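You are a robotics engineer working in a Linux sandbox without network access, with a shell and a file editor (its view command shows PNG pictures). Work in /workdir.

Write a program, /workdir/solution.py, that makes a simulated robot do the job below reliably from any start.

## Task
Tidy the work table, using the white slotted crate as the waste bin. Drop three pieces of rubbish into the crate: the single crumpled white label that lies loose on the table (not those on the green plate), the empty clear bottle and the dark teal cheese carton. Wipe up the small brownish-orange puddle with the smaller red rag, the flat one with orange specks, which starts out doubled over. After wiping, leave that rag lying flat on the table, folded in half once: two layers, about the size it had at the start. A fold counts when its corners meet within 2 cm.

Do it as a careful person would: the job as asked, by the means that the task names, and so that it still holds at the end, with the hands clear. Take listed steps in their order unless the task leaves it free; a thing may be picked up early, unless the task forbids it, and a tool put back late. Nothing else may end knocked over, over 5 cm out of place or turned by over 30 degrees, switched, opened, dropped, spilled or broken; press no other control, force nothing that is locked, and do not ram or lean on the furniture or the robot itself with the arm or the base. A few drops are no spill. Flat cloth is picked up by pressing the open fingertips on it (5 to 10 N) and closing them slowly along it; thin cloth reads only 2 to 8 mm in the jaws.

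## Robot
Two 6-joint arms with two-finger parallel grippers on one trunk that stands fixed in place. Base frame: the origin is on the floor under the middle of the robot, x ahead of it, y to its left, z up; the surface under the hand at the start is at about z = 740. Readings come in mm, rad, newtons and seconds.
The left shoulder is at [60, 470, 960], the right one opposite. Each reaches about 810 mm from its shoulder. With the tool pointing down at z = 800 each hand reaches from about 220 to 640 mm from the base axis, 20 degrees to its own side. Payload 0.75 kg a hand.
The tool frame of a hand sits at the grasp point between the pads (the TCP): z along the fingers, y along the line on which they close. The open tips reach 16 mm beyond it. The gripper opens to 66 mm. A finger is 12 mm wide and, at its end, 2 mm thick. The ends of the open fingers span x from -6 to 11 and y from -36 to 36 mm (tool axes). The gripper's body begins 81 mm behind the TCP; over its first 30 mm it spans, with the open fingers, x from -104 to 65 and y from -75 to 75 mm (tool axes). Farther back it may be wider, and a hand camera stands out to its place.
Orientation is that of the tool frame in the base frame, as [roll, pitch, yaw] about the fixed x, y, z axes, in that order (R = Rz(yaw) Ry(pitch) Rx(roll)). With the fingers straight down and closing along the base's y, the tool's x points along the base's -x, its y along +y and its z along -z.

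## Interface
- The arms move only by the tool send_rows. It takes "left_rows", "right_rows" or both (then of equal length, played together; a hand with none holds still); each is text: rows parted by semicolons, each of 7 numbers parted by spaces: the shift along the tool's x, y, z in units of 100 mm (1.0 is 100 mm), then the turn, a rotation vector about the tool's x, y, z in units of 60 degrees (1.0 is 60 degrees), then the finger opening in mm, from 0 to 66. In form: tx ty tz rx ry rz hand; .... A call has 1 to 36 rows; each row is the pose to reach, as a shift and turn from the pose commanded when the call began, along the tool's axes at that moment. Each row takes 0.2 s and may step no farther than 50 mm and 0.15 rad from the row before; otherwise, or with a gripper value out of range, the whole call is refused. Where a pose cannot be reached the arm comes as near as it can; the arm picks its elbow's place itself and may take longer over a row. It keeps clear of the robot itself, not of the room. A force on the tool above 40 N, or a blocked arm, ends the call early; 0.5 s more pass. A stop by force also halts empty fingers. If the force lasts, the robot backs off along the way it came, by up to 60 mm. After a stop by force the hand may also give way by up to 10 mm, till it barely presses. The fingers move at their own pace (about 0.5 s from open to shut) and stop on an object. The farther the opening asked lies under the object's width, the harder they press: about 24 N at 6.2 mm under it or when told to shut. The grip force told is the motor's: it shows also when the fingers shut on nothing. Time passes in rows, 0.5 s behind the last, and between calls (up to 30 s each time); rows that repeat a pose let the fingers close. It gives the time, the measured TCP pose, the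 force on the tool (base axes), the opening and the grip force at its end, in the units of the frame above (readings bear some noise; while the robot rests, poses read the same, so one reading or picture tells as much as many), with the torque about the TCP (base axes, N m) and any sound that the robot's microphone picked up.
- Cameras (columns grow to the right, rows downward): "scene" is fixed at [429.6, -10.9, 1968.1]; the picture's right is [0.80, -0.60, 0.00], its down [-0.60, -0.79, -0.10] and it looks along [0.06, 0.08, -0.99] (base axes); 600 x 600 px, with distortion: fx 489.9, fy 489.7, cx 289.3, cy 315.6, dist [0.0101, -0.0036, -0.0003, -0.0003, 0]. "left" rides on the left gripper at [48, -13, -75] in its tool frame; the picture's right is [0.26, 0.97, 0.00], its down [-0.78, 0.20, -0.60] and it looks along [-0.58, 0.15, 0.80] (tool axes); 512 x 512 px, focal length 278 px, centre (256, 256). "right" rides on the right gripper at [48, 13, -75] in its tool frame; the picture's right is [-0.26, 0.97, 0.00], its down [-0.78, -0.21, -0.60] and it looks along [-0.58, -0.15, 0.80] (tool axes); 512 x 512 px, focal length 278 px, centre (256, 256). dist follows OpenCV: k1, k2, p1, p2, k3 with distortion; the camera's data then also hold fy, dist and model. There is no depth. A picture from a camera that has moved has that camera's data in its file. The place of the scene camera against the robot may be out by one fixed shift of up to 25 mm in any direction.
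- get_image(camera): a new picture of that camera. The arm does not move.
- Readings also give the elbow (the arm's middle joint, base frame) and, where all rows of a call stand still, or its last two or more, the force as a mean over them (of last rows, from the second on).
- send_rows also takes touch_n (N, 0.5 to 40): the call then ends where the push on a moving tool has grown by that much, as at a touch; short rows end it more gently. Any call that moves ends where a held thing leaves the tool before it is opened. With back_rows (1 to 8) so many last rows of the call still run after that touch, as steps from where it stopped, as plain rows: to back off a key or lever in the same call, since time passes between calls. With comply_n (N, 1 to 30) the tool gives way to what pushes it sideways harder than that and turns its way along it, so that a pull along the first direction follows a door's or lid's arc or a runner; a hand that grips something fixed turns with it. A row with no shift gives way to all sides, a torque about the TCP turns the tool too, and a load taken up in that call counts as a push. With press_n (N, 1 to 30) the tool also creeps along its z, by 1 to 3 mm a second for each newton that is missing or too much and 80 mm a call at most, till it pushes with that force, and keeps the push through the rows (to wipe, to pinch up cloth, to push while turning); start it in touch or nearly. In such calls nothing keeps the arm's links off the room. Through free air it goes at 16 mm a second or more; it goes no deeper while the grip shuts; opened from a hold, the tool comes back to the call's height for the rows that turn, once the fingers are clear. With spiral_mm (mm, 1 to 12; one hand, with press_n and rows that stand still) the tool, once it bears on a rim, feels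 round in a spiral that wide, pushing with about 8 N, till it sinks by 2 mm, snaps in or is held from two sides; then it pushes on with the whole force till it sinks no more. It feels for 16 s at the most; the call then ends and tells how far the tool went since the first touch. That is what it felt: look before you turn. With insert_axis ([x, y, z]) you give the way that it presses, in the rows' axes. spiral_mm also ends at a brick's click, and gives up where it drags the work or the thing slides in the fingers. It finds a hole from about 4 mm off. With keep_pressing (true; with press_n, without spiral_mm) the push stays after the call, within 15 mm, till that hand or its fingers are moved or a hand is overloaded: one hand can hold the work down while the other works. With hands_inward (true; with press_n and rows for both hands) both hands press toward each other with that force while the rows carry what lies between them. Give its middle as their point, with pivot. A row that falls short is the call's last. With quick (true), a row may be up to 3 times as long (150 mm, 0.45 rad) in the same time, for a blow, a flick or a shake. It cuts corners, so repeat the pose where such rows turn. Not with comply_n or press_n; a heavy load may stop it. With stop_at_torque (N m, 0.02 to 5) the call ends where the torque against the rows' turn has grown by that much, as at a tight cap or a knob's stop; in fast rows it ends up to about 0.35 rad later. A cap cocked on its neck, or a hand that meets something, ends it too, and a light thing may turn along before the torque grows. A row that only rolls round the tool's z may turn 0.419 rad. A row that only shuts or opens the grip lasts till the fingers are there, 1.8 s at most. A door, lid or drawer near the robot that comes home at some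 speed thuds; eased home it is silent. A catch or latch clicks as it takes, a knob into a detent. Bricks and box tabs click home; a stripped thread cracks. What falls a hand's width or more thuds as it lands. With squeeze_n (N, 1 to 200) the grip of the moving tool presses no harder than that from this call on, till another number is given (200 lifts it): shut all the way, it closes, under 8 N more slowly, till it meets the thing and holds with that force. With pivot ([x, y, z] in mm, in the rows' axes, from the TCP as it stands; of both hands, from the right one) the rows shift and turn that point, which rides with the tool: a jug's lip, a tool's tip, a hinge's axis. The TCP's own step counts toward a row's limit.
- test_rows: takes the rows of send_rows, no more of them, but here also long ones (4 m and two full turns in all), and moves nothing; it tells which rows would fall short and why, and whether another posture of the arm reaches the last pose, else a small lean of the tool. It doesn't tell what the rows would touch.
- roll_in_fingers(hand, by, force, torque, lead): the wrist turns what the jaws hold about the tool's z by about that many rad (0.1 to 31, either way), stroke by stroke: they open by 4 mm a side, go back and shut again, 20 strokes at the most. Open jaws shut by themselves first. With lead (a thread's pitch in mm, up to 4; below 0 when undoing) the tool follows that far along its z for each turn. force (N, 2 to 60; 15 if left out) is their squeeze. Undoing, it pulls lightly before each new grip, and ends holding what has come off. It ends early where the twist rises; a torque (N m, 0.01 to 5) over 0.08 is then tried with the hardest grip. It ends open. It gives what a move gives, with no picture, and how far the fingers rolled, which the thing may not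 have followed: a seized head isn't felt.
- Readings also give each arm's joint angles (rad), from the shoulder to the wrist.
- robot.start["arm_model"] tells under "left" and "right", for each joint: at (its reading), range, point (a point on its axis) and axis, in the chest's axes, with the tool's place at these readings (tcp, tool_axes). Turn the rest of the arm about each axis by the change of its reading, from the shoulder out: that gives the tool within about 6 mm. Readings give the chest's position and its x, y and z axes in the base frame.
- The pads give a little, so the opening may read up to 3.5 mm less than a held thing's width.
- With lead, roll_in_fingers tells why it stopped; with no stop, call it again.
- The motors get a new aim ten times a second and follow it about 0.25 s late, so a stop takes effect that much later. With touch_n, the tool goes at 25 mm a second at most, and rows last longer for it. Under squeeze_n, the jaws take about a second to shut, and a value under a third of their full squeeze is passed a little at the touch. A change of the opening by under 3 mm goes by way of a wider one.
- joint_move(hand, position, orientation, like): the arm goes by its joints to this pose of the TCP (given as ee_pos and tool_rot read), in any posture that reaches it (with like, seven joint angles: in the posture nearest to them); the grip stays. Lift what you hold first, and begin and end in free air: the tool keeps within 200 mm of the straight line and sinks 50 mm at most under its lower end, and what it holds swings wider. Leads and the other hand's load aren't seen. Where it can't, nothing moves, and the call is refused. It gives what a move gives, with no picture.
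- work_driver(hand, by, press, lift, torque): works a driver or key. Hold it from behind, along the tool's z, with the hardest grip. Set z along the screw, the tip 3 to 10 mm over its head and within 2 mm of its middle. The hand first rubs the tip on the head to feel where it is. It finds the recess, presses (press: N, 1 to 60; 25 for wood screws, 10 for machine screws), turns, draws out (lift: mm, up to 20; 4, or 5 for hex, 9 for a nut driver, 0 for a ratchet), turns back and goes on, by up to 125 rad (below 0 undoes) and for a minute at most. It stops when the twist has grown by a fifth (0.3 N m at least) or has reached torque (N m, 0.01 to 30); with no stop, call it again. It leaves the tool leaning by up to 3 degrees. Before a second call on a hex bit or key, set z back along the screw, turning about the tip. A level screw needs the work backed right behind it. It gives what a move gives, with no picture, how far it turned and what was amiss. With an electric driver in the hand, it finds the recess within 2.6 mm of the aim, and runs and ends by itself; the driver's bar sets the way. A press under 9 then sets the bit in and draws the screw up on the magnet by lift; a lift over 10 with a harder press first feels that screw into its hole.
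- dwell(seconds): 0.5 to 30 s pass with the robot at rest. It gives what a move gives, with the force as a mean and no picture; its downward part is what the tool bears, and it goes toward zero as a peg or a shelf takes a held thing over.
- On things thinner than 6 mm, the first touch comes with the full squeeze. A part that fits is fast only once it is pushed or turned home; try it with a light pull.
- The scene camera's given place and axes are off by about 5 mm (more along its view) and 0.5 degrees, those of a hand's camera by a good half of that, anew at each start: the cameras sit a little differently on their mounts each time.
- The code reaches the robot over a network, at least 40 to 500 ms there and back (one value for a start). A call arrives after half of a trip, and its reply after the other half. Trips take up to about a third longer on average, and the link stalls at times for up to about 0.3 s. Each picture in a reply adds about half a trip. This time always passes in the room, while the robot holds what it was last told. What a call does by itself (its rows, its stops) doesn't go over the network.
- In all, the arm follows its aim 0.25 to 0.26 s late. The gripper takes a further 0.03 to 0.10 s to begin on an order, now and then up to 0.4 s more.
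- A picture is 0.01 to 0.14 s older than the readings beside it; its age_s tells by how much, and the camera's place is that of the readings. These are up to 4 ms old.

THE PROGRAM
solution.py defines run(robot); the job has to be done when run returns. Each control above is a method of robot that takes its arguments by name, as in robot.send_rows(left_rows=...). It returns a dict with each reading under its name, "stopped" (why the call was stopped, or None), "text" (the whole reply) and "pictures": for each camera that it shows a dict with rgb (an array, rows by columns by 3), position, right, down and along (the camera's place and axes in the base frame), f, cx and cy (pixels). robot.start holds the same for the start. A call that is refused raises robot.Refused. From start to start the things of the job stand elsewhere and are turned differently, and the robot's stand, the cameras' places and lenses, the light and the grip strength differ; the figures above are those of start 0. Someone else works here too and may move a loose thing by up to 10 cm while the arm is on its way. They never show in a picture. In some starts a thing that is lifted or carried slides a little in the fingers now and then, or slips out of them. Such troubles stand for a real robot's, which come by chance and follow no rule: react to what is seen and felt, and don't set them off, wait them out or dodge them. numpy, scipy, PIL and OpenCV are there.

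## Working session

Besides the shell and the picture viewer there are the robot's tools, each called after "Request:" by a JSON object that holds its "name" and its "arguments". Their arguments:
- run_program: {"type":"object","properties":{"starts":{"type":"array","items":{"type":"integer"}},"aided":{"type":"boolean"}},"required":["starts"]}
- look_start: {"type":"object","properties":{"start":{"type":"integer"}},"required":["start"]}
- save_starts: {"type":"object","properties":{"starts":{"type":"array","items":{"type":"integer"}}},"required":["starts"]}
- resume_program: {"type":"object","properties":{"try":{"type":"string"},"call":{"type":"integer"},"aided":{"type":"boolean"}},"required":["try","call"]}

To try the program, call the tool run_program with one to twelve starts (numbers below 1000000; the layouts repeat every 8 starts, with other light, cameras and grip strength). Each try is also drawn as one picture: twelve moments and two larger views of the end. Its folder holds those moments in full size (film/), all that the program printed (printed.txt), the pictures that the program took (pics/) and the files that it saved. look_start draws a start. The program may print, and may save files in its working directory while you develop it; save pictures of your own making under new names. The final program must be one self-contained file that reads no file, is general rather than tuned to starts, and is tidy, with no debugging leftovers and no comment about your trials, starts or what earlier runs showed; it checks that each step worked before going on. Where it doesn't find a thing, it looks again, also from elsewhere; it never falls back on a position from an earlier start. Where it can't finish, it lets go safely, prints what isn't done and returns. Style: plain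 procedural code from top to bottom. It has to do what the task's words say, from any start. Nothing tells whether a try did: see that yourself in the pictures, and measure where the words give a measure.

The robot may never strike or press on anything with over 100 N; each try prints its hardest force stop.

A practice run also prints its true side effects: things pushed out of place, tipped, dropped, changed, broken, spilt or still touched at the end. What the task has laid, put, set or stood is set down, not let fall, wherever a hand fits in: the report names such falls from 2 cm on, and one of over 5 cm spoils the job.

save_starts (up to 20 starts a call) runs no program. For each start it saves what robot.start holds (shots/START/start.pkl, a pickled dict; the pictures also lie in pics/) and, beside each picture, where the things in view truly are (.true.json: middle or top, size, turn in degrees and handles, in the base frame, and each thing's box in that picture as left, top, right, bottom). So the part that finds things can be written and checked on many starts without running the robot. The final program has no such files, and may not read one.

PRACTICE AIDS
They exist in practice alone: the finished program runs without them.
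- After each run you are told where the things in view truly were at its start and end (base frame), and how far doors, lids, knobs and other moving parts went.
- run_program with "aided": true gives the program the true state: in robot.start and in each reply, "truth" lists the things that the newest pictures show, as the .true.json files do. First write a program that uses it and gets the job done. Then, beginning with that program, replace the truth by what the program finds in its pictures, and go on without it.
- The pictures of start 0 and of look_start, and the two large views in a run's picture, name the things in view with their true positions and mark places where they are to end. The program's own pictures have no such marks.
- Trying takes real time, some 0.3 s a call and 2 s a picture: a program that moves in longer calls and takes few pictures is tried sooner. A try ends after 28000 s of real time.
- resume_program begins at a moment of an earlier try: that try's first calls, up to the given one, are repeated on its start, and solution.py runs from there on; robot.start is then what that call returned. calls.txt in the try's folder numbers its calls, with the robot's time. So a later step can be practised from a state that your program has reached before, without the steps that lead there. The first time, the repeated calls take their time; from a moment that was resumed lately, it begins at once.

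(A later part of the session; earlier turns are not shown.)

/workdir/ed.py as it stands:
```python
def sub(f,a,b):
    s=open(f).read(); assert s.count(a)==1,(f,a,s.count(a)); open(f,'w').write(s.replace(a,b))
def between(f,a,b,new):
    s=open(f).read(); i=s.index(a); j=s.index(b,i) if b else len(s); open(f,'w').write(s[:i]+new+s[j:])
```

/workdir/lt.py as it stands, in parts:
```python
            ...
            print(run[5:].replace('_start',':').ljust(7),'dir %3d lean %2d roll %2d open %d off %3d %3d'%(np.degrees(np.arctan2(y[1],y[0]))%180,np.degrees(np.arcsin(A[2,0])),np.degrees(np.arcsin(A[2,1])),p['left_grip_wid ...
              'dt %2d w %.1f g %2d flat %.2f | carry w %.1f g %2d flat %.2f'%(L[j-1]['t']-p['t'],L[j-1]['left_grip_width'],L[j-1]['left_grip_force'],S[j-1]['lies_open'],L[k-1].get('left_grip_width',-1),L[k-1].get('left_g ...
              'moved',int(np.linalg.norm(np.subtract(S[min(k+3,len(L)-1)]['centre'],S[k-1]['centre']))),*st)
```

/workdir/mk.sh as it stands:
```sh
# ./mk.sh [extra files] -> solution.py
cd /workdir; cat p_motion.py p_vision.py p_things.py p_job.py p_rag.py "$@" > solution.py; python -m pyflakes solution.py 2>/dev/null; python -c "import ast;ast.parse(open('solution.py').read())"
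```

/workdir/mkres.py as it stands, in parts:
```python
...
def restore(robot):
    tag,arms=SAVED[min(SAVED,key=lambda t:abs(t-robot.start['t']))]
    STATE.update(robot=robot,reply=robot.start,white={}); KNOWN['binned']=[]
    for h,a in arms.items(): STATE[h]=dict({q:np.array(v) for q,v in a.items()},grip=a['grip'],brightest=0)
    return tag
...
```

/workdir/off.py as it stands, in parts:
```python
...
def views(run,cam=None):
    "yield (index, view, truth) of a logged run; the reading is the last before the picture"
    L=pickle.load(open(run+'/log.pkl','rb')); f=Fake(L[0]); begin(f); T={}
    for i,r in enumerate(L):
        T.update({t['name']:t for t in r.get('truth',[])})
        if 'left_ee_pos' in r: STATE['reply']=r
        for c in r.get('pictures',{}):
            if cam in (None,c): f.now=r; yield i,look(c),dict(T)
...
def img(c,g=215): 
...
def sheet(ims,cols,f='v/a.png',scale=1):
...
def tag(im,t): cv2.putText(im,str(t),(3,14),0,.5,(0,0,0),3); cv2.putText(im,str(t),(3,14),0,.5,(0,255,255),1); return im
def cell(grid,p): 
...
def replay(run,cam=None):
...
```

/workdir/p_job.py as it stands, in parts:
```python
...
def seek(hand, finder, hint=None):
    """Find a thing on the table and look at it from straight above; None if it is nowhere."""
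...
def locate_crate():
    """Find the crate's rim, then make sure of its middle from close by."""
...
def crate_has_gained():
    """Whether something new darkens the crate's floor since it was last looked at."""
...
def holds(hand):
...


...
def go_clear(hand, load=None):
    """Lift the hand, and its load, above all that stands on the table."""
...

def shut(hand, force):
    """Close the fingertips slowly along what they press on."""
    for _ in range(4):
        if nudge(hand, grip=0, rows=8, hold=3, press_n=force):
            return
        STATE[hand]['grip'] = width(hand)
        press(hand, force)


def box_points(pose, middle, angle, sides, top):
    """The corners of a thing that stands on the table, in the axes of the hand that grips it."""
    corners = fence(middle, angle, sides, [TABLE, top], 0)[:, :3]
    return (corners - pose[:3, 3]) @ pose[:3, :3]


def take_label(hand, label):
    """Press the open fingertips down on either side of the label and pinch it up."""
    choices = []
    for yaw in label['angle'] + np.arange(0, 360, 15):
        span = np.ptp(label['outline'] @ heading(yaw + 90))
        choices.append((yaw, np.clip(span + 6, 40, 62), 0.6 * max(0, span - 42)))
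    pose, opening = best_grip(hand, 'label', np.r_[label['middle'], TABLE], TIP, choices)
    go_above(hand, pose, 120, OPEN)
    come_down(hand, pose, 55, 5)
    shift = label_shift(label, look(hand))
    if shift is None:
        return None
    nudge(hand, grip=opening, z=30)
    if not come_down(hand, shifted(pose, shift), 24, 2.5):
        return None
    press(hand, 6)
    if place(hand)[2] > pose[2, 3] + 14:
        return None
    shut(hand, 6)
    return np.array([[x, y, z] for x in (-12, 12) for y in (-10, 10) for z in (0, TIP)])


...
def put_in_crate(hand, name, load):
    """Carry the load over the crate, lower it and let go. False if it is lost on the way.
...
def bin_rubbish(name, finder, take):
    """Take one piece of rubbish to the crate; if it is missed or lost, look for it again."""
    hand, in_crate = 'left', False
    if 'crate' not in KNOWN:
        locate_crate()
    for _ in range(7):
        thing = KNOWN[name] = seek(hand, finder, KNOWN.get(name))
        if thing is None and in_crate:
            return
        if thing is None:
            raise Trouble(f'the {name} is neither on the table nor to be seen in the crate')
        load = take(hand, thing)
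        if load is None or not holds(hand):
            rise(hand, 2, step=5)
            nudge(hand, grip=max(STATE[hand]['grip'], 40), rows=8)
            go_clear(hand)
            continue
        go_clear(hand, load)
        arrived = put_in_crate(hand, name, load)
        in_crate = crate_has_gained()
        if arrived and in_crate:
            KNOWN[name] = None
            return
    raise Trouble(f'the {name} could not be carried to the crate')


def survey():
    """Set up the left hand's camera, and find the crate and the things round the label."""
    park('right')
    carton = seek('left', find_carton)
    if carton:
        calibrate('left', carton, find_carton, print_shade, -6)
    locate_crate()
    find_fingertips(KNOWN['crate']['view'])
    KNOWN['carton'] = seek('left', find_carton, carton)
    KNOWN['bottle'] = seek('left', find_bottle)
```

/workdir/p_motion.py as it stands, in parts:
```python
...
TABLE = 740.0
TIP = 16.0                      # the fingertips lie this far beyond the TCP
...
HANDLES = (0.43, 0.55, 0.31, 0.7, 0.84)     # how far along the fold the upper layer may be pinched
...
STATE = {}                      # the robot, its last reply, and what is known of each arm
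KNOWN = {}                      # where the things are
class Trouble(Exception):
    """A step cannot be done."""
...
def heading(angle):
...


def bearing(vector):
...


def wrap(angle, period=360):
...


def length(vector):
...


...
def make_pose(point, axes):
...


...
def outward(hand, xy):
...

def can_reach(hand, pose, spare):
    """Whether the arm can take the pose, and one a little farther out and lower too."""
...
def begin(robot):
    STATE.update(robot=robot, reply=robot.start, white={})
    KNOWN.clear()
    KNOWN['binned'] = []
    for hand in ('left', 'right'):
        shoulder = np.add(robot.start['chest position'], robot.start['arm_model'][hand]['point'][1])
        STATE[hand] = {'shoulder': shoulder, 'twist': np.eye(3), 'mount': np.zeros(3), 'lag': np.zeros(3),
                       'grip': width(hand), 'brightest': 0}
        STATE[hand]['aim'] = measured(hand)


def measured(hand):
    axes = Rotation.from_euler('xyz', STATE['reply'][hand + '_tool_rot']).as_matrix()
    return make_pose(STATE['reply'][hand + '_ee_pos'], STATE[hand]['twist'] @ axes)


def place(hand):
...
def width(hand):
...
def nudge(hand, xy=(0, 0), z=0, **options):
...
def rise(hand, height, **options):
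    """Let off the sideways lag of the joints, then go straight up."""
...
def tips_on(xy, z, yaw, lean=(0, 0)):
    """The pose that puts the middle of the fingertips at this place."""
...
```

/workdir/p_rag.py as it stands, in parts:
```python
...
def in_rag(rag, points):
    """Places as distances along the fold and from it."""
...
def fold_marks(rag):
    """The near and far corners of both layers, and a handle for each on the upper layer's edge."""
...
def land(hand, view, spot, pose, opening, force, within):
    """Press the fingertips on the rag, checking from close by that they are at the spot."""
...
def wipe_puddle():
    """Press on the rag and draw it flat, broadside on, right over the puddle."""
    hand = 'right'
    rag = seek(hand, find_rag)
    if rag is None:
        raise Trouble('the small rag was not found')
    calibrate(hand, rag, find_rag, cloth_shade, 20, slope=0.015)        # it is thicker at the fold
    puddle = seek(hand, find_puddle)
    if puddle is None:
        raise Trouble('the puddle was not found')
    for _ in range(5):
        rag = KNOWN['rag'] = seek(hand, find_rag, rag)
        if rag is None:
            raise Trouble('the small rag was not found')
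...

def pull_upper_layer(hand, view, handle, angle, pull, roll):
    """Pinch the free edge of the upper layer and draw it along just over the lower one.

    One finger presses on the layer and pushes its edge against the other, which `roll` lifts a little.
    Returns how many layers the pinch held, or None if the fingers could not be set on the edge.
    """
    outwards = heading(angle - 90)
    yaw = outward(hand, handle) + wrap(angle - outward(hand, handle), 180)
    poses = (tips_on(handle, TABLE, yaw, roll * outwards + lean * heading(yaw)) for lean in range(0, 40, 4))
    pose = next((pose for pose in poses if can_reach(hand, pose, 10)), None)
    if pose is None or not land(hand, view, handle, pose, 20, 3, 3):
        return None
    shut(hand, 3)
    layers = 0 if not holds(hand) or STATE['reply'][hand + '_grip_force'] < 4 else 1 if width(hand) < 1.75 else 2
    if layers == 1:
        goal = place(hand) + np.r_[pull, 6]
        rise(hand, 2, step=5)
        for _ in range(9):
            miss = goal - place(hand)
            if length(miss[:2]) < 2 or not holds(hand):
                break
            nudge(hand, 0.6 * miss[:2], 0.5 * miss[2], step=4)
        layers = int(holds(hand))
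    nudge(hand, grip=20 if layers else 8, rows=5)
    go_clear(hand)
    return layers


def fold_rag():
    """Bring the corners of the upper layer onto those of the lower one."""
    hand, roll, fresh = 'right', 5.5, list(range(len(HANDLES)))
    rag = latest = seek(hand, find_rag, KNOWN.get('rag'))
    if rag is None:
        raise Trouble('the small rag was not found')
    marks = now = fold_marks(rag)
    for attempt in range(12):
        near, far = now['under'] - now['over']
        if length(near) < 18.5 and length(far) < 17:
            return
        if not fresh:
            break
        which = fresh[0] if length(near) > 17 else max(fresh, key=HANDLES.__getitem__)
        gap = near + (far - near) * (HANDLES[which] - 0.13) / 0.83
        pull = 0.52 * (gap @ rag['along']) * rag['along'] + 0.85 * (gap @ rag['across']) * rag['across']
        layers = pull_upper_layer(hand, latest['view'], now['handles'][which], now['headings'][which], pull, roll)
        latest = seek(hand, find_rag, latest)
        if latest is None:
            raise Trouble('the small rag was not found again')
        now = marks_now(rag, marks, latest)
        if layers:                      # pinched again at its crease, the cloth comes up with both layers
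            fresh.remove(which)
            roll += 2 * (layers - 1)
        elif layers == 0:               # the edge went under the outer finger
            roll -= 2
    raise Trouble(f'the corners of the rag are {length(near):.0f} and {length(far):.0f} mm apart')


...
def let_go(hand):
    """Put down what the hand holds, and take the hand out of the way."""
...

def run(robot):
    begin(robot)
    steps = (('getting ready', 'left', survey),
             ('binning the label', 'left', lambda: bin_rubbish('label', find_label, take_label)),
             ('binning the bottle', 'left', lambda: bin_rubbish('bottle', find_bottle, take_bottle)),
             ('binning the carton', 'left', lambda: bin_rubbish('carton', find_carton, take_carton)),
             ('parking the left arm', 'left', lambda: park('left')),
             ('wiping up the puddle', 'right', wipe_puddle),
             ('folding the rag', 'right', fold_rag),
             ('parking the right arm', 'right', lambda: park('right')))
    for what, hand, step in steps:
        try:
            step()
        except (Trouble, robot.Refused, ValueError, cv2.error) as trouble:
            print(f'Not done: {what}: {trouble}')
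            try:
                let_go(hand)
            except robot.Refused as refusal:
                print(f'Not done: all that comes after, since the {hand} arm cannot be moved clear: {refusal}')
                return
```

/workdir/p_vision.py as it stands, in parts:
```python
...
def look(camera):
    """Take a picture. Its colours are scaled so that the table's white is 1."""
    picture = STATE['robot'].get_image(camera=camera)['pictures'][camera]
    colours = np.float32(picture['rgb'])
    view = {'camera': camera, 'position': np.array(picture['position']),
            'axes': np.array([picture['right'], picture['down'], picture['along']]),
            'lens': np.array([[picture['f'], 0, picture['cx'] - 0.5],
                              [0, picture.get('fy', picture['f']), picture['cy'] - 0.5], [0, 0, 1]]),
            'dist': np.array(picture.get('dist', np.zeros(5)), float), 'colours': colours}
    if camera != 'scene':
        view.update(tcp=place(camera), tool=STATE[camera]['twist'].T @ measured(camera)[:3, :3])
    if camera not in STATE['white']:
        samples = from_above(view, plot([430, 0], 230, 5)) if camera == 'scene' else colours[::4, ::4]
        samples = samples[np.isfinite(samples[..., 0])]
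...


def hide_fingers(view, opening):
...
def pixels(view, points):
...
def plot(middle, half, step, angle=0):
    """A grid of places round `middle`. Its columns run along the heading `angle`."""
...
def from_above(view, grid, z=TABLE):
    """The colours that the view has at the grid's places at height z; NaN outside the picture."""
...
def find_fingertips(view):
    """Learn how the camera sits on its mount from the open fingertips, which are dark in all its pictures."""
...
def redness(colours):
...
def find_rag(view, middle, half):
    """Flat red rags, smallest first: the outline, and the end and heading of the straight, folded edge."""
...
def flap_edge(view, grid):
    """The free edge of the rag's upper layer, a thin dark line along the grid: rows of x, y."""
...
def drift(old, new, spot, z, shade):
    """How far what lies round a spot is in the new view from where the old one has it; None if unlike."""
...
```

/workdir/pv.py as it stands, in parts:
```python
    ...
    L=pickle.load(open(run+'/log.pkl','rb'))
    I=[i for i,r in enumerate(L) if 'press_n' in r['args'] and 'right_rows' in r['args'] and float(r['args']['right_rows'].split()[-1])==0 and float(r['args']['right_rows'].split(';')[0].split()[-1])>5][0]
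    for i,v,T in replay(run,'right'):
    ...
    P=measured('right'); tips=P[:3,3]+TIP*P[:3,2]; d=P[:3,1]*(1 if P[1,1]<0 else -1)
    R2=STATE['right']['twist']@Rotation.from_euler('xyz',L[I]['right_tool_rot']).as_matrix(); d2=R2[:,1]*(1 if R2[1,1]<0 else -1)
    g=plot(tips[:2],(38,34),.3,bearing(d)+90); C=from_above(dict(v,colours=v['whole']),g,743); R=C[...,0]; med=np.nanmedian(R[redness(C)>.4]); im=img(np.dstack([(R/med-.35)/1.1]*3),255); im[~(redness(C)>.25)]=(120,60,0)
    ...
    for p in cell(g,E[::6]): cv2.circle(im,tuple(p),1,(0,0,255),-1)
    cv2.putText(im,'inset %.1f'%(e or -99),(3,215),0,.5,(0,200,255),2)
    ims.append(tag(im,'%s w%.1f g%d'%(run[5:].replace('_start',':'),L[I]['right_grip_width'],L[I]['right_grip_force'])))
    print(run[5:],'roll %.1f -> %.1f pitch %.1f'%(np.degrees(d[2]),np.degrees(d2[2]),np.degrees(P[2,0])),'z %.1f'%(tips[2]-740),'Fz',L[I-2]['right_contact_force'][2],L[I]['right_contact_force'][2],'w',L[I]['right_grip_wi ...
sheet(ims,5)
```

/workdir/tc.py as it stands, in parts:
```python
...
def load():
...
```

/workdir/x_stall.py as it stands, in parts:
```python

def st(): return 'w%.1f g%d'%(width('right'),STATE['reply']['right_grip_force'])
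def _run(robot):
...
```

```bash
cd /workdir && cat off.py | head -60; cat > pv2.py <<'EOF'
# usage: pv2.py run... -> picture before every pinch, fingertips marked, with roll
from off import *
ims=[]
for run in sys.argv[1:]:
    L=pickle.load(open(run+'/log.pkl','rb'))
    Is=[i for i,r in enumerate(L) if 'press_n' in r['args'] and 'right_rows' in r['args'] and float(r['args']['right_rows'].split()[-1])==0 and float(r['args']['right_rows'].split(';')[0].split()[-1])>12]
    for i,v,T in replay(run,'right'):
        if i+1 not in Is: continue
        I=i+1
        P=measured('right'); tips=P[:3,3]+TIP*P[:3,2]; d=P[:3,1]*(1 if P[1,1]<0 else -1)
        R2=STATE['right']['twist']@Rotation.from_euler('xyz',L[I]['right_tool_rot']).as_matrix(); d2=R2[:,1]*(1 if R2[1,1]<0 else -1)
        g=plot(tips[:2],(38,34),.3,bearing(d)+90); C=from_above(dict(v,colours=v['whole']),g,743); R=C[...,0]; med=np.nanmedian(R[redness(C)>.4]); im=img(np.dstack([(R/med-.35)/1.1]*3),255); im[~(redness(C)>.25)]=(120,60,0)
        for s in(-1,1): cv2.polylines(im,[cell(g,[tips[:2]+s*10*d[:2]+a*P[:2,0] for a in(-6,6)])],False,(0,255,0))
        ims.append(tag(im,'%s w%.1f g%d'%(run[5:].replace('_start',':'),L[I]['right_grip_width'],L[I]['right_grip_force'])))
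        print(run[5:],I,'roll %.1f -> %.1f pitch %.1f'%(np.degrees(d[2]),np.degrees(d2[2]),np.degrees(P[2,0])),'z %.1f'%(tips[2]-740),'Fz',L[I-2]['right_contact_force'][2],L[I]['right_contact_force'][2],'w',L[I]['right_grip_width'],'g',L[I]['right_grip_force'],'move',((np.array(L[I]['right_ee_pos'])-P[:3,3])@np.array([d,P[:3,0],[0,0,1]]).T), 'twist',Rotation.from_matrix(STATE['right']['twist']).as_rotvec(degrees=True))
sheet(ims,5)
EOF
python pv2.py runs/024* runs/026*
```

```text
# offline harness: exec the program parts, replay logged pictures
import pickle,glob,sys,json,numpy as np,cv2
src=''.join(open(f).read() for f in ['p_motion.py','p_vision.py']+[f for f in ['p_things.py','p_job.py','p_rag.py'] if glob.glob(f)])
exec(src)
np.set_printoptions(suppress=True,precision=1,linewidth=200)
class Fake:
    def __init__(s,start): s.start=start; s.now=start
    def get_image(s,camera): return s.now
def views(run,cam=None):
    "yield (index, view, truth) of a logged run; the reading is the last before the picture"
    L=pickle.load(open(run+'/log.pkl','rb')); f=Fake(L[0]); begin(f); T={}
    for i,r in enumerate(L):
        T.update({t['name']:t for t in r.get('truth',[])})
        if 'left_ee_pos' in r: STATE['reply']=r
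        for c in r.get('pictures',{}):
            if cam in (None,c): f.now=r; yield i,look(c),dict(T)
def shot(s):
    d=pickle.load(open(f'shots/{s}/start.pkl','rb')); begin(Fake(d))
    T={t['name']:t for c in ('scene','left','right') for t in json.load(open(f'shots/{s}/pics/000_{c}.true.json'))['things']}
    return {c:look(c) for c in ('scene','left','right')},T
def img(c,g=215): 
    c=np.nan_to_num(c); c=np.dstack([c]*3) if c.ndim==2 else c
    return np.ascontiguousarray(np.clip(c*g,0,255).astype(np.uint8)[...,::-1])
def sheet(ims,cols,f='v/a.png',scale=1):
    h=max(i.shape[0] for i in ims); w=max(i.shape[1] for i in ims)
    ims=[cv2.copyMakeBorder(i,0,h-i.shape[0]+2,0,w-i.shape[1]+2,0) for i in ims]
    while len(ims)%cols: ims.append(np.zeros_like(ims[0]))
    o=np.vstack([np.hstack(ims[i:i+cols]) for i in range(0,len(ims),cols)])
    cv2.imwrite(f,cv2.resize(o,None,fx=scale,fy=scale,interpolation=cv2.INTER_AREA) if scale!=1 else o)
def tag(im,t): cv2.putText(im,str(t),(3,14),0,.5,(0,0,0),3); cv2.putText(im,str(t),(3,14),0,.5,(0,255,255),1); return im
def cell(grid,p): 
    a=np.array([grid[0,1]-grid[0,0],grid[1,0]-grid[0,0]]).T
    return (np.linalg.solve(a,(np.asarray(p,float).reshape(-1,2)-grid[0,0]).T).T).round().astype(np.int32)
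def replay(run,cam=None):
    "like views, with the calibration that the program had at the time"
    L=pickle.load(open(run+'/log.pkl','rb')); f=Fake(L[0]); begin(f); T={}
    for i,r in enumerate(L):
        T.update({t['name']:t for t in r.get('truth',[])})
        if 'left_ee_pos' in r: STATE['reply']=r
        for h,a in r.get('arms',{}).items(): STATE[h].update({k:np.copy(x) for k,x in a.items()})
        if i:
            for c in r.get('pictures',{}):
                f.now=r; v=look(c); v['whole']=np.float32(r['pictures'][c]['rgb'])/STATE['white'][c]
                if cam in (None,c): yield i,v,dict(T)
def cached():
    shot(0)
    for tg,v,T,arm in pickle.load(open('cache.pkl','rb')):
        if arm: STATE[v['camera']].update(arm)
        yield tg,dict(v,colours=np.float32(v['colours'])),T
024_start18 53 roll 5.1 -> 4.5 pitch -0.1 z 4.1 Fz 8.8 9.9 w 1.4 g 23.5 move [-1.9 -2.2 -1.3] twist [-0.3 -3.5 -0. ]
024_start20 96 roll 6.2 -> 6.1 pitch -0.3 z 4.7 Fz 9.2 9.4 w 1.2 g 33.7 move [-0.9 -1.6 -1.3] twist [ 0.7  0.1 -0. ]
024_start21 67 roll 4.8 -> 4.7 pitch -0.3 z 3.0 Fz 11.3 9.6 w 1.4 g 0.1 move [-0.8 -1.5 -0.8] twist [-0.6 -0.6 -0. ]
024_start21 88 roll 2.9 -> 2.6 pitch -0.0 z 2.5 Fz 9.8 9.4 w 1.4 g 20.3 move [-1.6 -1.  -0.4] twist [-0.6 -0.6 -0. ]
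024_start24 51 roll 4.9 -> 4.4 pitch -0.0 z 3.1 Fz 9.8 10.2 w 1.1 g 28.2 move [-2.2 -1.8 -0.8] twist [-1.1 -0.8 -0. ]
026_start31 144 roll 5.0 -> 4.8 pitch -0.2 z 3.0 Fz 10.0 8.9 w 1.1 g 32.8 move [-1.4 -1.8 -0.9] twist [1.8 1.4 0. ]
026_start33 151 roll 4.8 -> 4.7 pitch 0.3 z 3.1 Fz 8.9 9.7 w 1.4 g 0.1 move [-1.1 -1.3 -1.1] twist [ 0.7  1.8 -0. ]
026_start33 168 roll 2.9 -> 2.6 pitch 0.4 z 2.7 Fz 8.8 10.3 w 0.0 g 14.2 move [-2.2 -1.3 -1. ] twist [ 0.7  1.8 -0. ]
026_start33 185 roll 0.8 -> 0.5 pitch -0.0 z 2.4 Fz 9.8 8.0 w 1.7 g 33.4 move [-1.9 -1.5 -0.3] twist [ 0.7  1.8 -0. ]
026_start33 207 roll 0.8 -> 0.5 pitch 0.3 z 2.4 Fz 8.3 10.2 w 0.0 g 25.5 move [-2.1 -1.3 -0.4] twist [ 0.7  1.8 -0. ]
026_start34 151 roll 4.6 -> 4.6 pitch -0.2 z 3.9 Fz 10.9 7.9 w 0.0 g 26.2 move [-0.5 -1.8 -0.9] twist [-1.3 -2.3 -0. ]
026_start34 180 roll 2.7 -> 2.6 pitch -0.1 z 3.5 Fz 9.5 8.2 w 1.8 g 30.8 move [-1.1 -0.9 -0.4] twist [-1.3 -2.3 -0. ]
026_start34 197 roll 4.6 -> 4.5 pitch 0.3 z 4.1 Fz 8.7 9.0 w 1.3 g 25.2 move [-1.1 -0.6 -0.9] twist [-1.3 -2.3 -0. ]
026_start35 141 roll 4.6 -> 4.6 pitch -0.4 z 4.0 Fz 10.4 8.7 w 1.2 g 31.8 move [-0.5 -1.2 -0.8] twist [-1.7 -2.6 -0. ]
```

View /workdir/v/a.png

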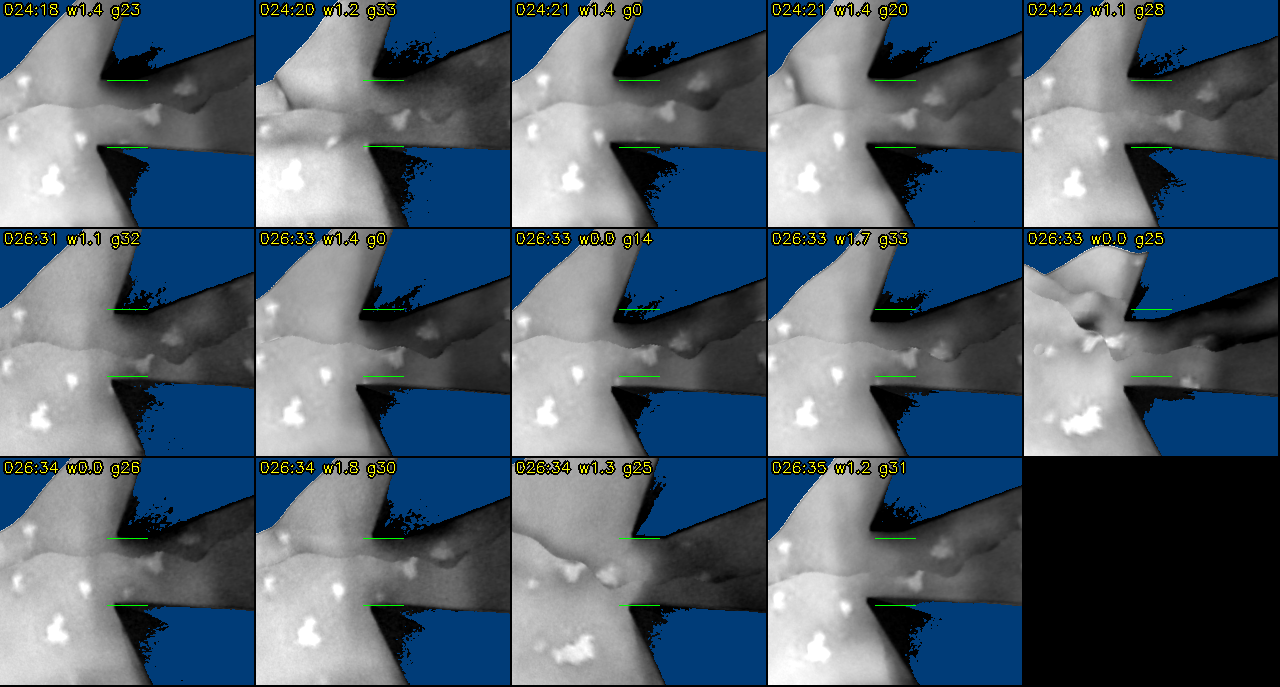

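```bash
cd /workdir; cat > ft.py <<'EOF'
from off import *
ims=[]
for run in sys.argv[1:]:
    done=0
    for i,v,T in replay(run,'right'):
        m=STATE['right']['mount']; w=width('right')
        if m.any() and ((done==0 and w>65) or (done==1 and 18<w<21 and place('right')[2]<762)):
            done+=1
            tips=v['tcp']+np.array([[6,-w/2,TIP],[6,w/2,TIP]])@(STATE['right']['twist']@v['tool']).T
            P=pixels(v,tips); im=cv2.resize(img(v['whole'] if done==2 else STATE['right']['brightest'],300)[170:260,100:400],None,fx=2,fy=2,interpolation=cv2.INTER_CUBIC)
            for p in P: cv2.circle(im,tuple(np.int32((p+.5-[100,170])*2)),3,(0,255,0),-1)
            ims.append(tag(im,'%s %s'%(run[5:],m)))
sheet(ims,2)
EOF
python ft.py runs/026* runs/024_start21
```

```text
(no output)
```

View /workdir/v/a.png

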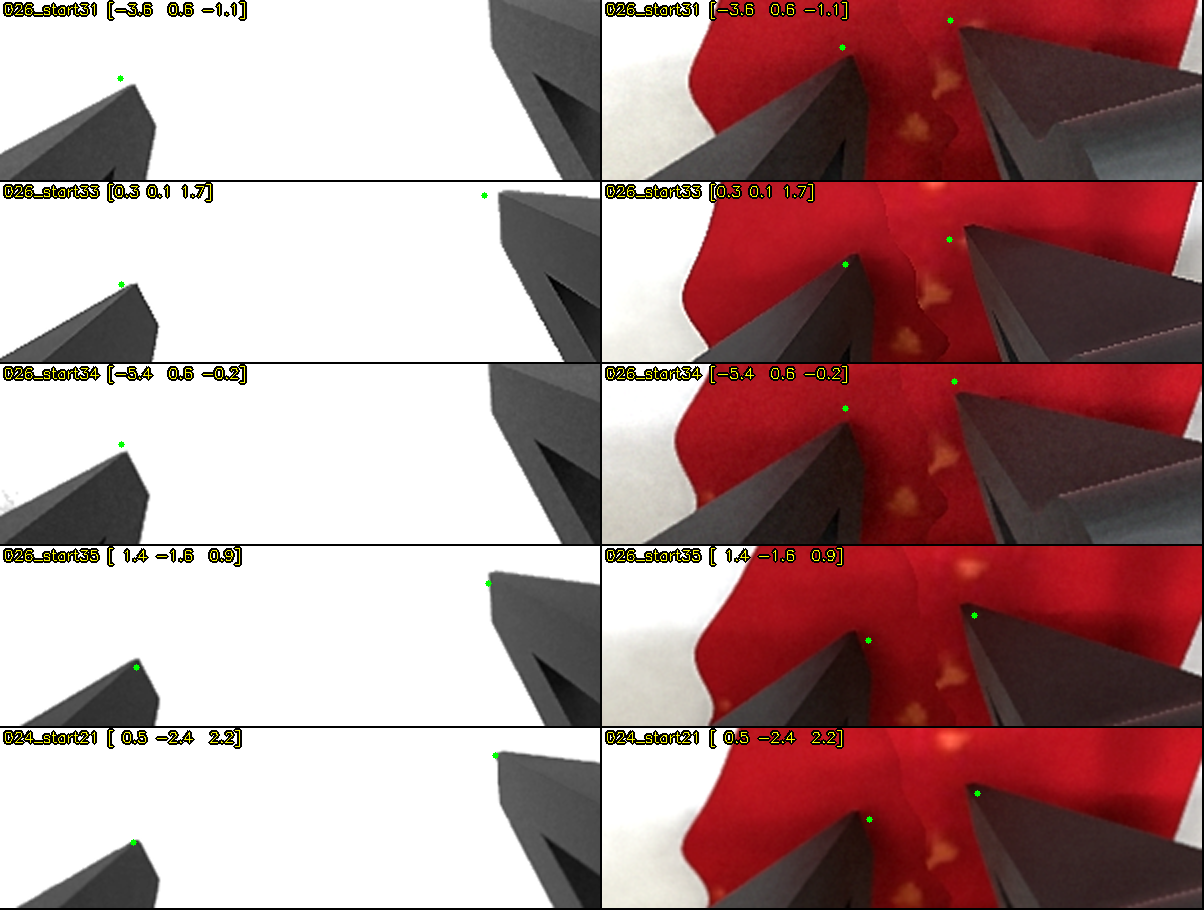

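```bash
cd /workdir && cat > ft2.py <<'EOF'
import pickle,sys,numpy as np
from scipy.spatial.transform import Rotation as R
np.set_printoptions(suppress=True,precision=1,linewidth=200)
for run in sys.argv[1:]:
    L=pickle.load(open(run+'/log.pkl','rb')); out=[]
    ax=lambda p:np.array([p['right'],p['down'],p['along']])
    F={}
    for h in('left','right'):
        p=L[0]['pictures'][h]; F[h]=(ax(p)@(np.array(L[0][h+'_ee_pos'])-p['position']),ax(p)@R.from_euler('xyz',L[0][h+'_tool_rot']).as_matrix())
    last=L[0]; D={'left':[],'right':[]}
    for i,r in enumerate(L[1:],1):
        if 'left_ee_pos' in r: last=r
        for h,p in r.get('pictures',{}).items():
            if h=='scene': continue
            tcp=p['position']+ax(p).T@F[h][0]; tool=ax(p).T@F[h][1]
            D[h].append(np.r_[np.linalg.norm(tcp-last[h+'_ee_pos']),np.degrees((R.from_matrix(tool)*R.from_euler('xyz',last[h+'_tool_rot']).inv()).magnitude())])
    print(run,[k for k in r if 'get_image'==r['call']][:0]); 
    for h in D: print(' ',h,F[h][0],np.array(D[h])[:,0] if D[h] else '', 'max deg', np.array(D[h])[:,1].max() if D[h] else '')
print([k for k in next(r for r in L if r['call']=='get_image')], [k for k in next(r for r in L if r['call']=='get_image')['pictures'].popitem()[1]])
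EOF
python ft2.py runs/026_start33 runs/026_start34
```

```text
runs/026_start33 []
  left [ 0.4 -4.4 90. ] [1.5 0.6 1.2 0.9 1.4 1.3 1.2 1.8 1.2 1.1 0.8 0.6 0.7 1.5 0.5 0.5 1.  1.  0.4] max deg 0.17425768983769757
  right [-1.8 -5.2 90. ] [3.1 3.  3.3 1.6 2.9 3.  2.1 2.  2.6 0.2 0.5 2.7 0.2 0.6 2.9 0.5 0.2 2.9 0.4 0.5 3.  1.6 0.1 1.2 1.1 0.6 1.  1.8 0.6 1.4 1.4] max deg 0.3160175312443638
runs/026_start34 []
  left [-0.7 -4.3 89.8] [1.4 0.8 1.3 0.7 1.2 0.4 1.  0.9 1.5 0.6 0.3 0.9 1.3 0.3 0.6 1.5 0.7 0.7] max deg 0.2215856062386938
  right [ 0.5 -6.  89.3] [2.2 2.2 2.7 1.1 1.7 1.9 2.1 1.  2.7 0.7 0.3 0.4 2.3 0.2 0.3 0.2 2.  0.8 0.5 2.4] max deg 0.3389621689807569
['stopped', 'text', 'taken', 'truth', 'pictures', 'call', 'args', 'arms'] ['position', 'right', 'down', 'along', 'f', 'cx', 'cy', 'fy', 'dist', 'model', 'age_s', 'rgb']
```

```bash
cd /workdir && python - <<'EOF'
from ed import *
sub('p_motion.py',"""        STATE[hand] = {'shoulder': shoulder, 'twist': np.eye(3), 'mount': np.zeros(3), 'lag': np.zeros(3),
                       'grip': width(hand), 'brightest': 0}
        STATE[hand]['aim'] = measured(hand)
""","""        STATE[hand] = {'shoulder': shoulder, 'twist': np.eye(3), 'mount': np.zeros(3), 'lag': np.zeros(3),
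                       'grip': width(hand), 'brightest': 0}
        STATE[hand]['aim'] = measured(hand)
        STATE[hand]['in_camera'] = np.linalg.inv(camera_pose(robot.start['pictures'][hand])) @ measured(hand)


def camera_pose(picture):
    return make_pose(picture['position'], np.transpose([picture['right'], picture['down'], picture['along']]))
""")
sub('p_vision.py',"""        view.update(tcp=place(camera), tool=STATE[camera]['twist'].T @ measured(camera)[:3, :3])
""","""        tool = camera_pose(picture) @ STATE[camera]['in_camera']
        view.update(tcp=tool[:3, 3], tool=tool[:3, :3])
""")
EOF
cat > pv2.py <<'EOF'
# usage: pv2.py run... -> picture before every pinch, fingertips marked, edge traced
from off import *
ims=[]
for run in sys.argv[1:]:
    L=pickle.load(open(run+'/log.pkl','rb'))
    Is=[i for i,r in enumerate(L) if 'press_n' in r['args'] and 'right_rows' in r['args'] and float(r['args']['right_rows'].split()[-1])==0 and float(r['args']['right_rows'].split(';')[0].split()[-1])>12][:3]
    M=None
    for i,v,T in replay(run,'right'):
        if M is None and STATE['right']['mount'].any(): find_fingertips(v); M=STATE['right']['mount'].copy()
        if i+1 not in Is: continue
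        STATE['right']['mount']=M; I=i+1; w=width('right')
        A=STATE['right']['twist']@v['tool']; tips=v['tcp']+TIP*A[:,2]; d=A[:,1]*(1 if A[1,1]<0 else -1); o=d[:2]/length(d[:2])
        W=dict(v,colours=v['whole'].copy()); hide_fingers(W,w)
        g=plot(tips[:2],(38,26),.3,bearing(d)+90); C=from_above(dict(v,colours=v['whole']),g,743); R=C[...,0]; med=np.nanmedian(R[redness(C)>.4]); im=img(np.dstack([(R/med-.35)/1.1]*3),255); im[~(redness(C)>.25)]=(120,60,0)
        for s in(-1,1): cv2.polylines(im,[cell(g,[tips[:2]+s*w/2*d[:2]+a*A[:2,0] for a in(-6,6)])],False,(0,255,0))
        E=flap_edge(W,plot(tips[:2],(30,14),.25,bearing(o)+90))
        for p in cell(g,E[::8]): cv2.circle(im,tuple(p),1,(0,0,255),-1)
        near=E[abs((E-tips[:2])@[o[1],-o[0]])<7]; ins=np.median((near-tips[:2])@o)+w/2 if len(near) else -9
        cv2.putText(im,'inset %.1f'%ins,(3,165),0,.5,(0,200,255),2)
        ims.append(tag(im,'%s w%.1f g%d'%(run[5:].replace('_start',':'),L[I]['right_grip_width'],L[I]['right_grip_force'])))
sheet(ims,5)
EOF
python pv2.py runs/024* runs/026* runs/022* runs/023_start2*
```

```text
(no output)
```

View /workdir/v/a.png

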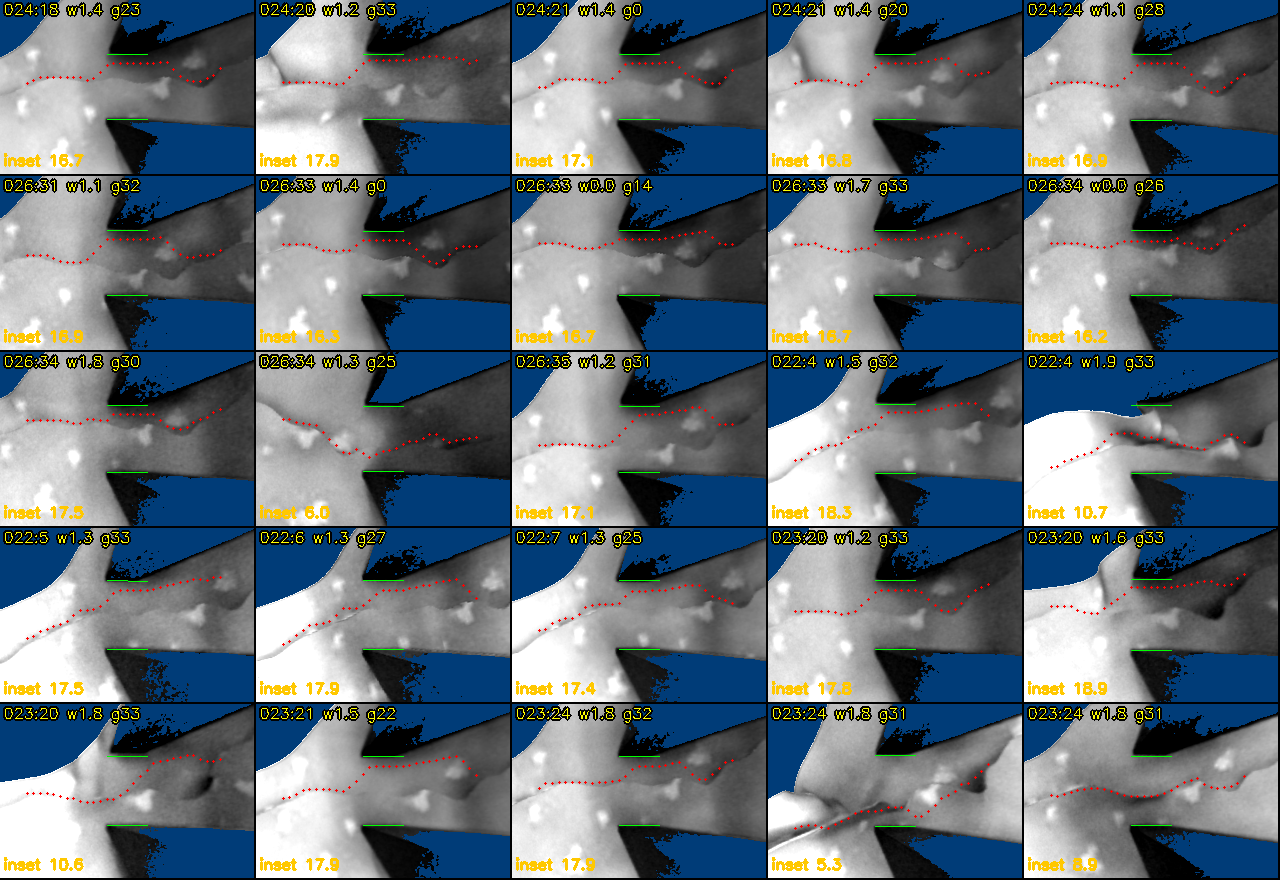

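```bash
cd /workdir && cat > pv3.py <<'EOF'
from off import *
for run in sys.argv[1:]:
    L=pickle.load(open(run+'/log.pkl','rb'))
    Is=[i for i,r in enumerate(L) if 'press_n' in r['args'] and 'right_rows' in r['args'] and float(r['args']['right_rows'].split()[-1])==0 and float(r['args']['right_rows'].split(';')[0].split()[-1])>12][:1]
    M=None
    for i,v,T in replay(run,'right'):
        if M is None and STATE['right']['mount'].any(): find_fingertips(v); M=STATE['right']['mount'].copy()
        if M is None: continue
        STATE['right']['mount']=M
        if v['tcp'][2]>900: over=v
        if i+1 not in Is: continue
        I=i+1; w=width('right')
        rag=dict(find_rag(over,np.array(T['small rag']['centre'][:2]),240)[0],view=over); m=fold_marks(rag); h=m['handles'][0]
        A=STATE['right']['twist']@v['tool']; tips=v['tcp']+TIP*A[:,2]; d=A[:,1]*(1 if A[1,1]<0 else -1); o=d[:2]/length(d[:2]); u=np.array([-o[1],o[0]])
        out=[]
        for z in(743,745):
            dr=drift(over,v,h,z,cloth_shade); out.append((h+dr-tips[:2])@o+w/2)
        E=flap_edge(v,plot(tips[:2]-19*u,(11,14),.25,bearing(o)+90)); near=E[(E-tips[:2])@u>-16]
        print(run[5:],'w %.1f g %2d'%(L[I]['right_grip_width'],L[I]['right_grip_force']),'drift inset',np.array(out),'along %.1f'%((h+dr-tips[:2])@u),'traced %.1f'%(np.median((near-tips[:2])@o)+w/2),'mount',M,'handle',in_rag(rag,h)); break
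EOF
python pv3.py runs/024* runs/026* runs/023*
```

```text
024_start18 w 1.4 g 23 drift inset [8.6 8.6] along 3.0 traced 12.2 mount [-2.6 -3.1  0.7] handle [91.  46.5]
024_start20 w 1.2 g 33 drift inset [11.9 12. ] along -1.0 traced 3.2 mount [-4.1  2.2  6.3] handle [89.5 47.7]
024_start21 w 1.4 g  0 drift inset [7.2 7.2] along 2.0 traced 11.4 mount [-1.4 -1.1  1.7] handle [90.  45.7]
024_start24 w 1.1 g 28 drift inset [7.8 7.8] along 1.9 traced 10.2 mount [-6.4 -5.3  3. ] handle [90.7 45.5]
026_start31 w 1.1 g 32 drift inset [9.1 9.1] along -2.9 traced 10.3 mount [-1.9 -1.2 -1.4] handle [89.5 45.9]
026_start33 w 1.4 g  0 drift inset [12. 12.] along 0.8 traced 13.3 mount [-1.  -3.2  2.1] handle [90.  46.1]
026_start34 w 0.0 g 26 drift inset [10.5 10.4] along -2.2 traced 14.8 mount [-3.1  0.4  0.8] handle [90.3 46.2]
026_start35 w 1.2 g 31 drift inset [6.1 6.1] along -0.3 traced 7.9 mount [-0.8  0.   0.5] handle [91. 46.]
023_start18 w 2.2 g 23 drift inset [10.8 10.8] along 5.4 traced 15.5 mount [-2.7 -3.1  0.5] handle [91.  46.3]
023_start20 w 1.2 g 33 drift inset [9.2 9.8] along -2.6 traced 11.2 mount [-3.9  2.1  5.8] handle [90.5 46.5]
023_start21 w 1.5 g 22 drift inset [9.9 9.9] along 5.3 traced 10.1 mount [-1.1 -1.2  1.3] handle [90.5 46.2]
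023_start24 w 1.8 g 32 drift inset [11.1 11.7] along 0.9 traced 12.7 mount [-6.4 -5.3  3. ] handle [91.  45.9]
```

```bash
cd /workdir && python - <<'EOF'
from ed import *
between('p_job.py','def shut(hand, force):','def box_points','''def shut(hand, **options):
    """Close the fingertips slowly along what they press on."""
    for _ in range(4):
        if nudge(hand, grip=0, rows=8, hold=3, **options):
            return
        STATE[hand]['grip'] = width(hand)


''')
sub('p_job.py',"    shut(hand, 6)\n","    shut(hand)\n")
between('p_rag.py','def pull_upper_layer','def fold_rag','''def pull_upper_layer(hand, view, handle, angle, pull, roll):
    """Pinch the free edge of the upper layer and draw it along just over the lower one.

    One finger presses on the layer close to its edge and pushes that against the other, which `roll` lifts a little.
    Returns how many layers the pinch held, or None if the fingers could not be set on the edge.
    """
    outwards = heading(angle - 90)
    spot = handle + 4.5 * outwards
    yaw = outward(hand, spot) + wrap(angle - outward(hand, spot), 180)
    poses = (tips_on(spot, TABLE, yaw, roll * outwards + lean * heading(yaw)) for lean in range(0, 40, 4))
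    pose = next((pose for pose in poses if can_reach(hand, pose, 10)), None)
    if pose is None or not land(hand, view, spot, pose, 20, 3, 2.5):
        return None
    shut(hand, press_n=3)
    layers = 0 if not holds(hand) or STATE['reply'][hand + '_grip_force'] < 4 else 1 if width(hand) < 1.65 else 2
    goal = place(hand) + np.r_[pull, 6]
    rise(hand, 2, step=5)
    for _ in range(9 if layers == 1 else 0):
        miss = goal - place(hand)
        if length(miss[:2]) < 2 or not holds(hand):
            break
        nudge(hand, 0.6 * miss[:2], 0.5 * miss[2], step=4)
    nudge(hand, grip=20, rows=5)
    go_clear(hand)
    return layers


''')
sub('p_rag.py',"hand, roll, fresh = 'right', 5.5, list(range(len(HANDLES)))","hand, roll, fresh = 'right', 5.5, sorted(2 * list(range(len(HANDLES))))")
between('p_rag.py',"        if layers:                      #","    raise Trouble(f'the corners","""        fresh.remove(which)
        if layers and which in fresh:       # pinched again at its crease, the cloth comes up with both layers
            fresh.remove(which)
        roll = np.clip(roll + {0: -1, 2: 1}.get(layers, 0), 3.5, 6.5)
""")
EOF
cat x_rag.py; ./mk.sh dbg.py x_rag.py
```

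```text
def _run(robot):
    begin(robot); park('left')
    try:
        wipe_puddle(); fold_rag()
    except Trouble as t: print('TROUBLE',t)
    print([n.split('->')[1].split('TRUE')[0].strip()[-12:] for n in NOTE if 'pull_upper' in n or 'shut(' in n])
```

```bash
cd /workdir && python - <<'EOF'
from ed import *
between('p_rag.py','def run(robot):',None,'''def attempt(what, hand, step, *arguments):
    """Do one step. If it fails, note why and let go safely."""
    try:
        step(*arguments)
        KNOWN['not done'].pop(what, None)
    except (Trouble, STATE['robot'].Refused, ValueError, cv2.error) as trouble:
        KNOWN['not done'][what] = trouble
        let_go(hand)
    return what not in KNOWN['not done']


def run(robot):
    begin(robot)
    rubbish = [('label', find_label, take_label), ('bottle', find_bottle, take_bottle),
               ('carton', find_carton, take_carton)]
    try:
        attempt('looking over the table', 'left', survey)
        for _ in range(2):      # a piece that was hemmed in may be free once the others are gone
            rubbish = [piece for piece in rubbish if not attempt(f'binning the {piece[0]}', 'left', bin_rubbish, *piece)]
        attempt('parking the left arm', 'left', park, 'left')
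        attempt('wiping up the puddle', 'right', wipe_puddle)
        attempt('folding the rag', 'right', fold_rag)
        attempt('parking the right arm', 'right', park, 'right')
    except robot.Refused as refusal:
        KNOWN['not done']['all later steps, since an arm cannot be moved clear'] = refusal
    for what, why in KNOWN['not done'].items():
        print(f'Not done: {what}: {why}')
''')
sub('p_motion.py',"    KNOWN['binned'] = []\n","    KNOWN.update({'binned': [], 'seen in crate': set(), 'not done': {}})\n")
between('p_job.py',"    hand, in_crate = 'left', False","def survey","""    hand = 'left'
    if 'crate' not in KNOWN:
        locate_crate()
    for _ in range(6):
        thing = KNOWN[name] = seek(hand, finder, KNOWN.get(name))
        if thing is None and name in KNOWN['seen in crate']:
            return
        if thing is None:
            raise Trouble(f'the {name} is neither on the table nor to be seen in the crate')
        load = take(hand, thing)
        if load is None or not holds(hand):
            rise(hand, 2, step=5)
            nudge(hand, grip=max(STATE[hand]['grip'], 40), rows=8)
            go_clear(hand)
            continue
        go_clear(hand, load)
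        arrived = put_in_crate(hand, name, load)
        if crate_has_gained():
            KNOWN['seen in crate'].add(name)
            if arrived:
                KNOWN[name] = None
                return
    raise Trouble(f'the {name} could not be carried to the crate')


""")
EOF
./mk.sh dbg.py
```

```text
(no output)
```

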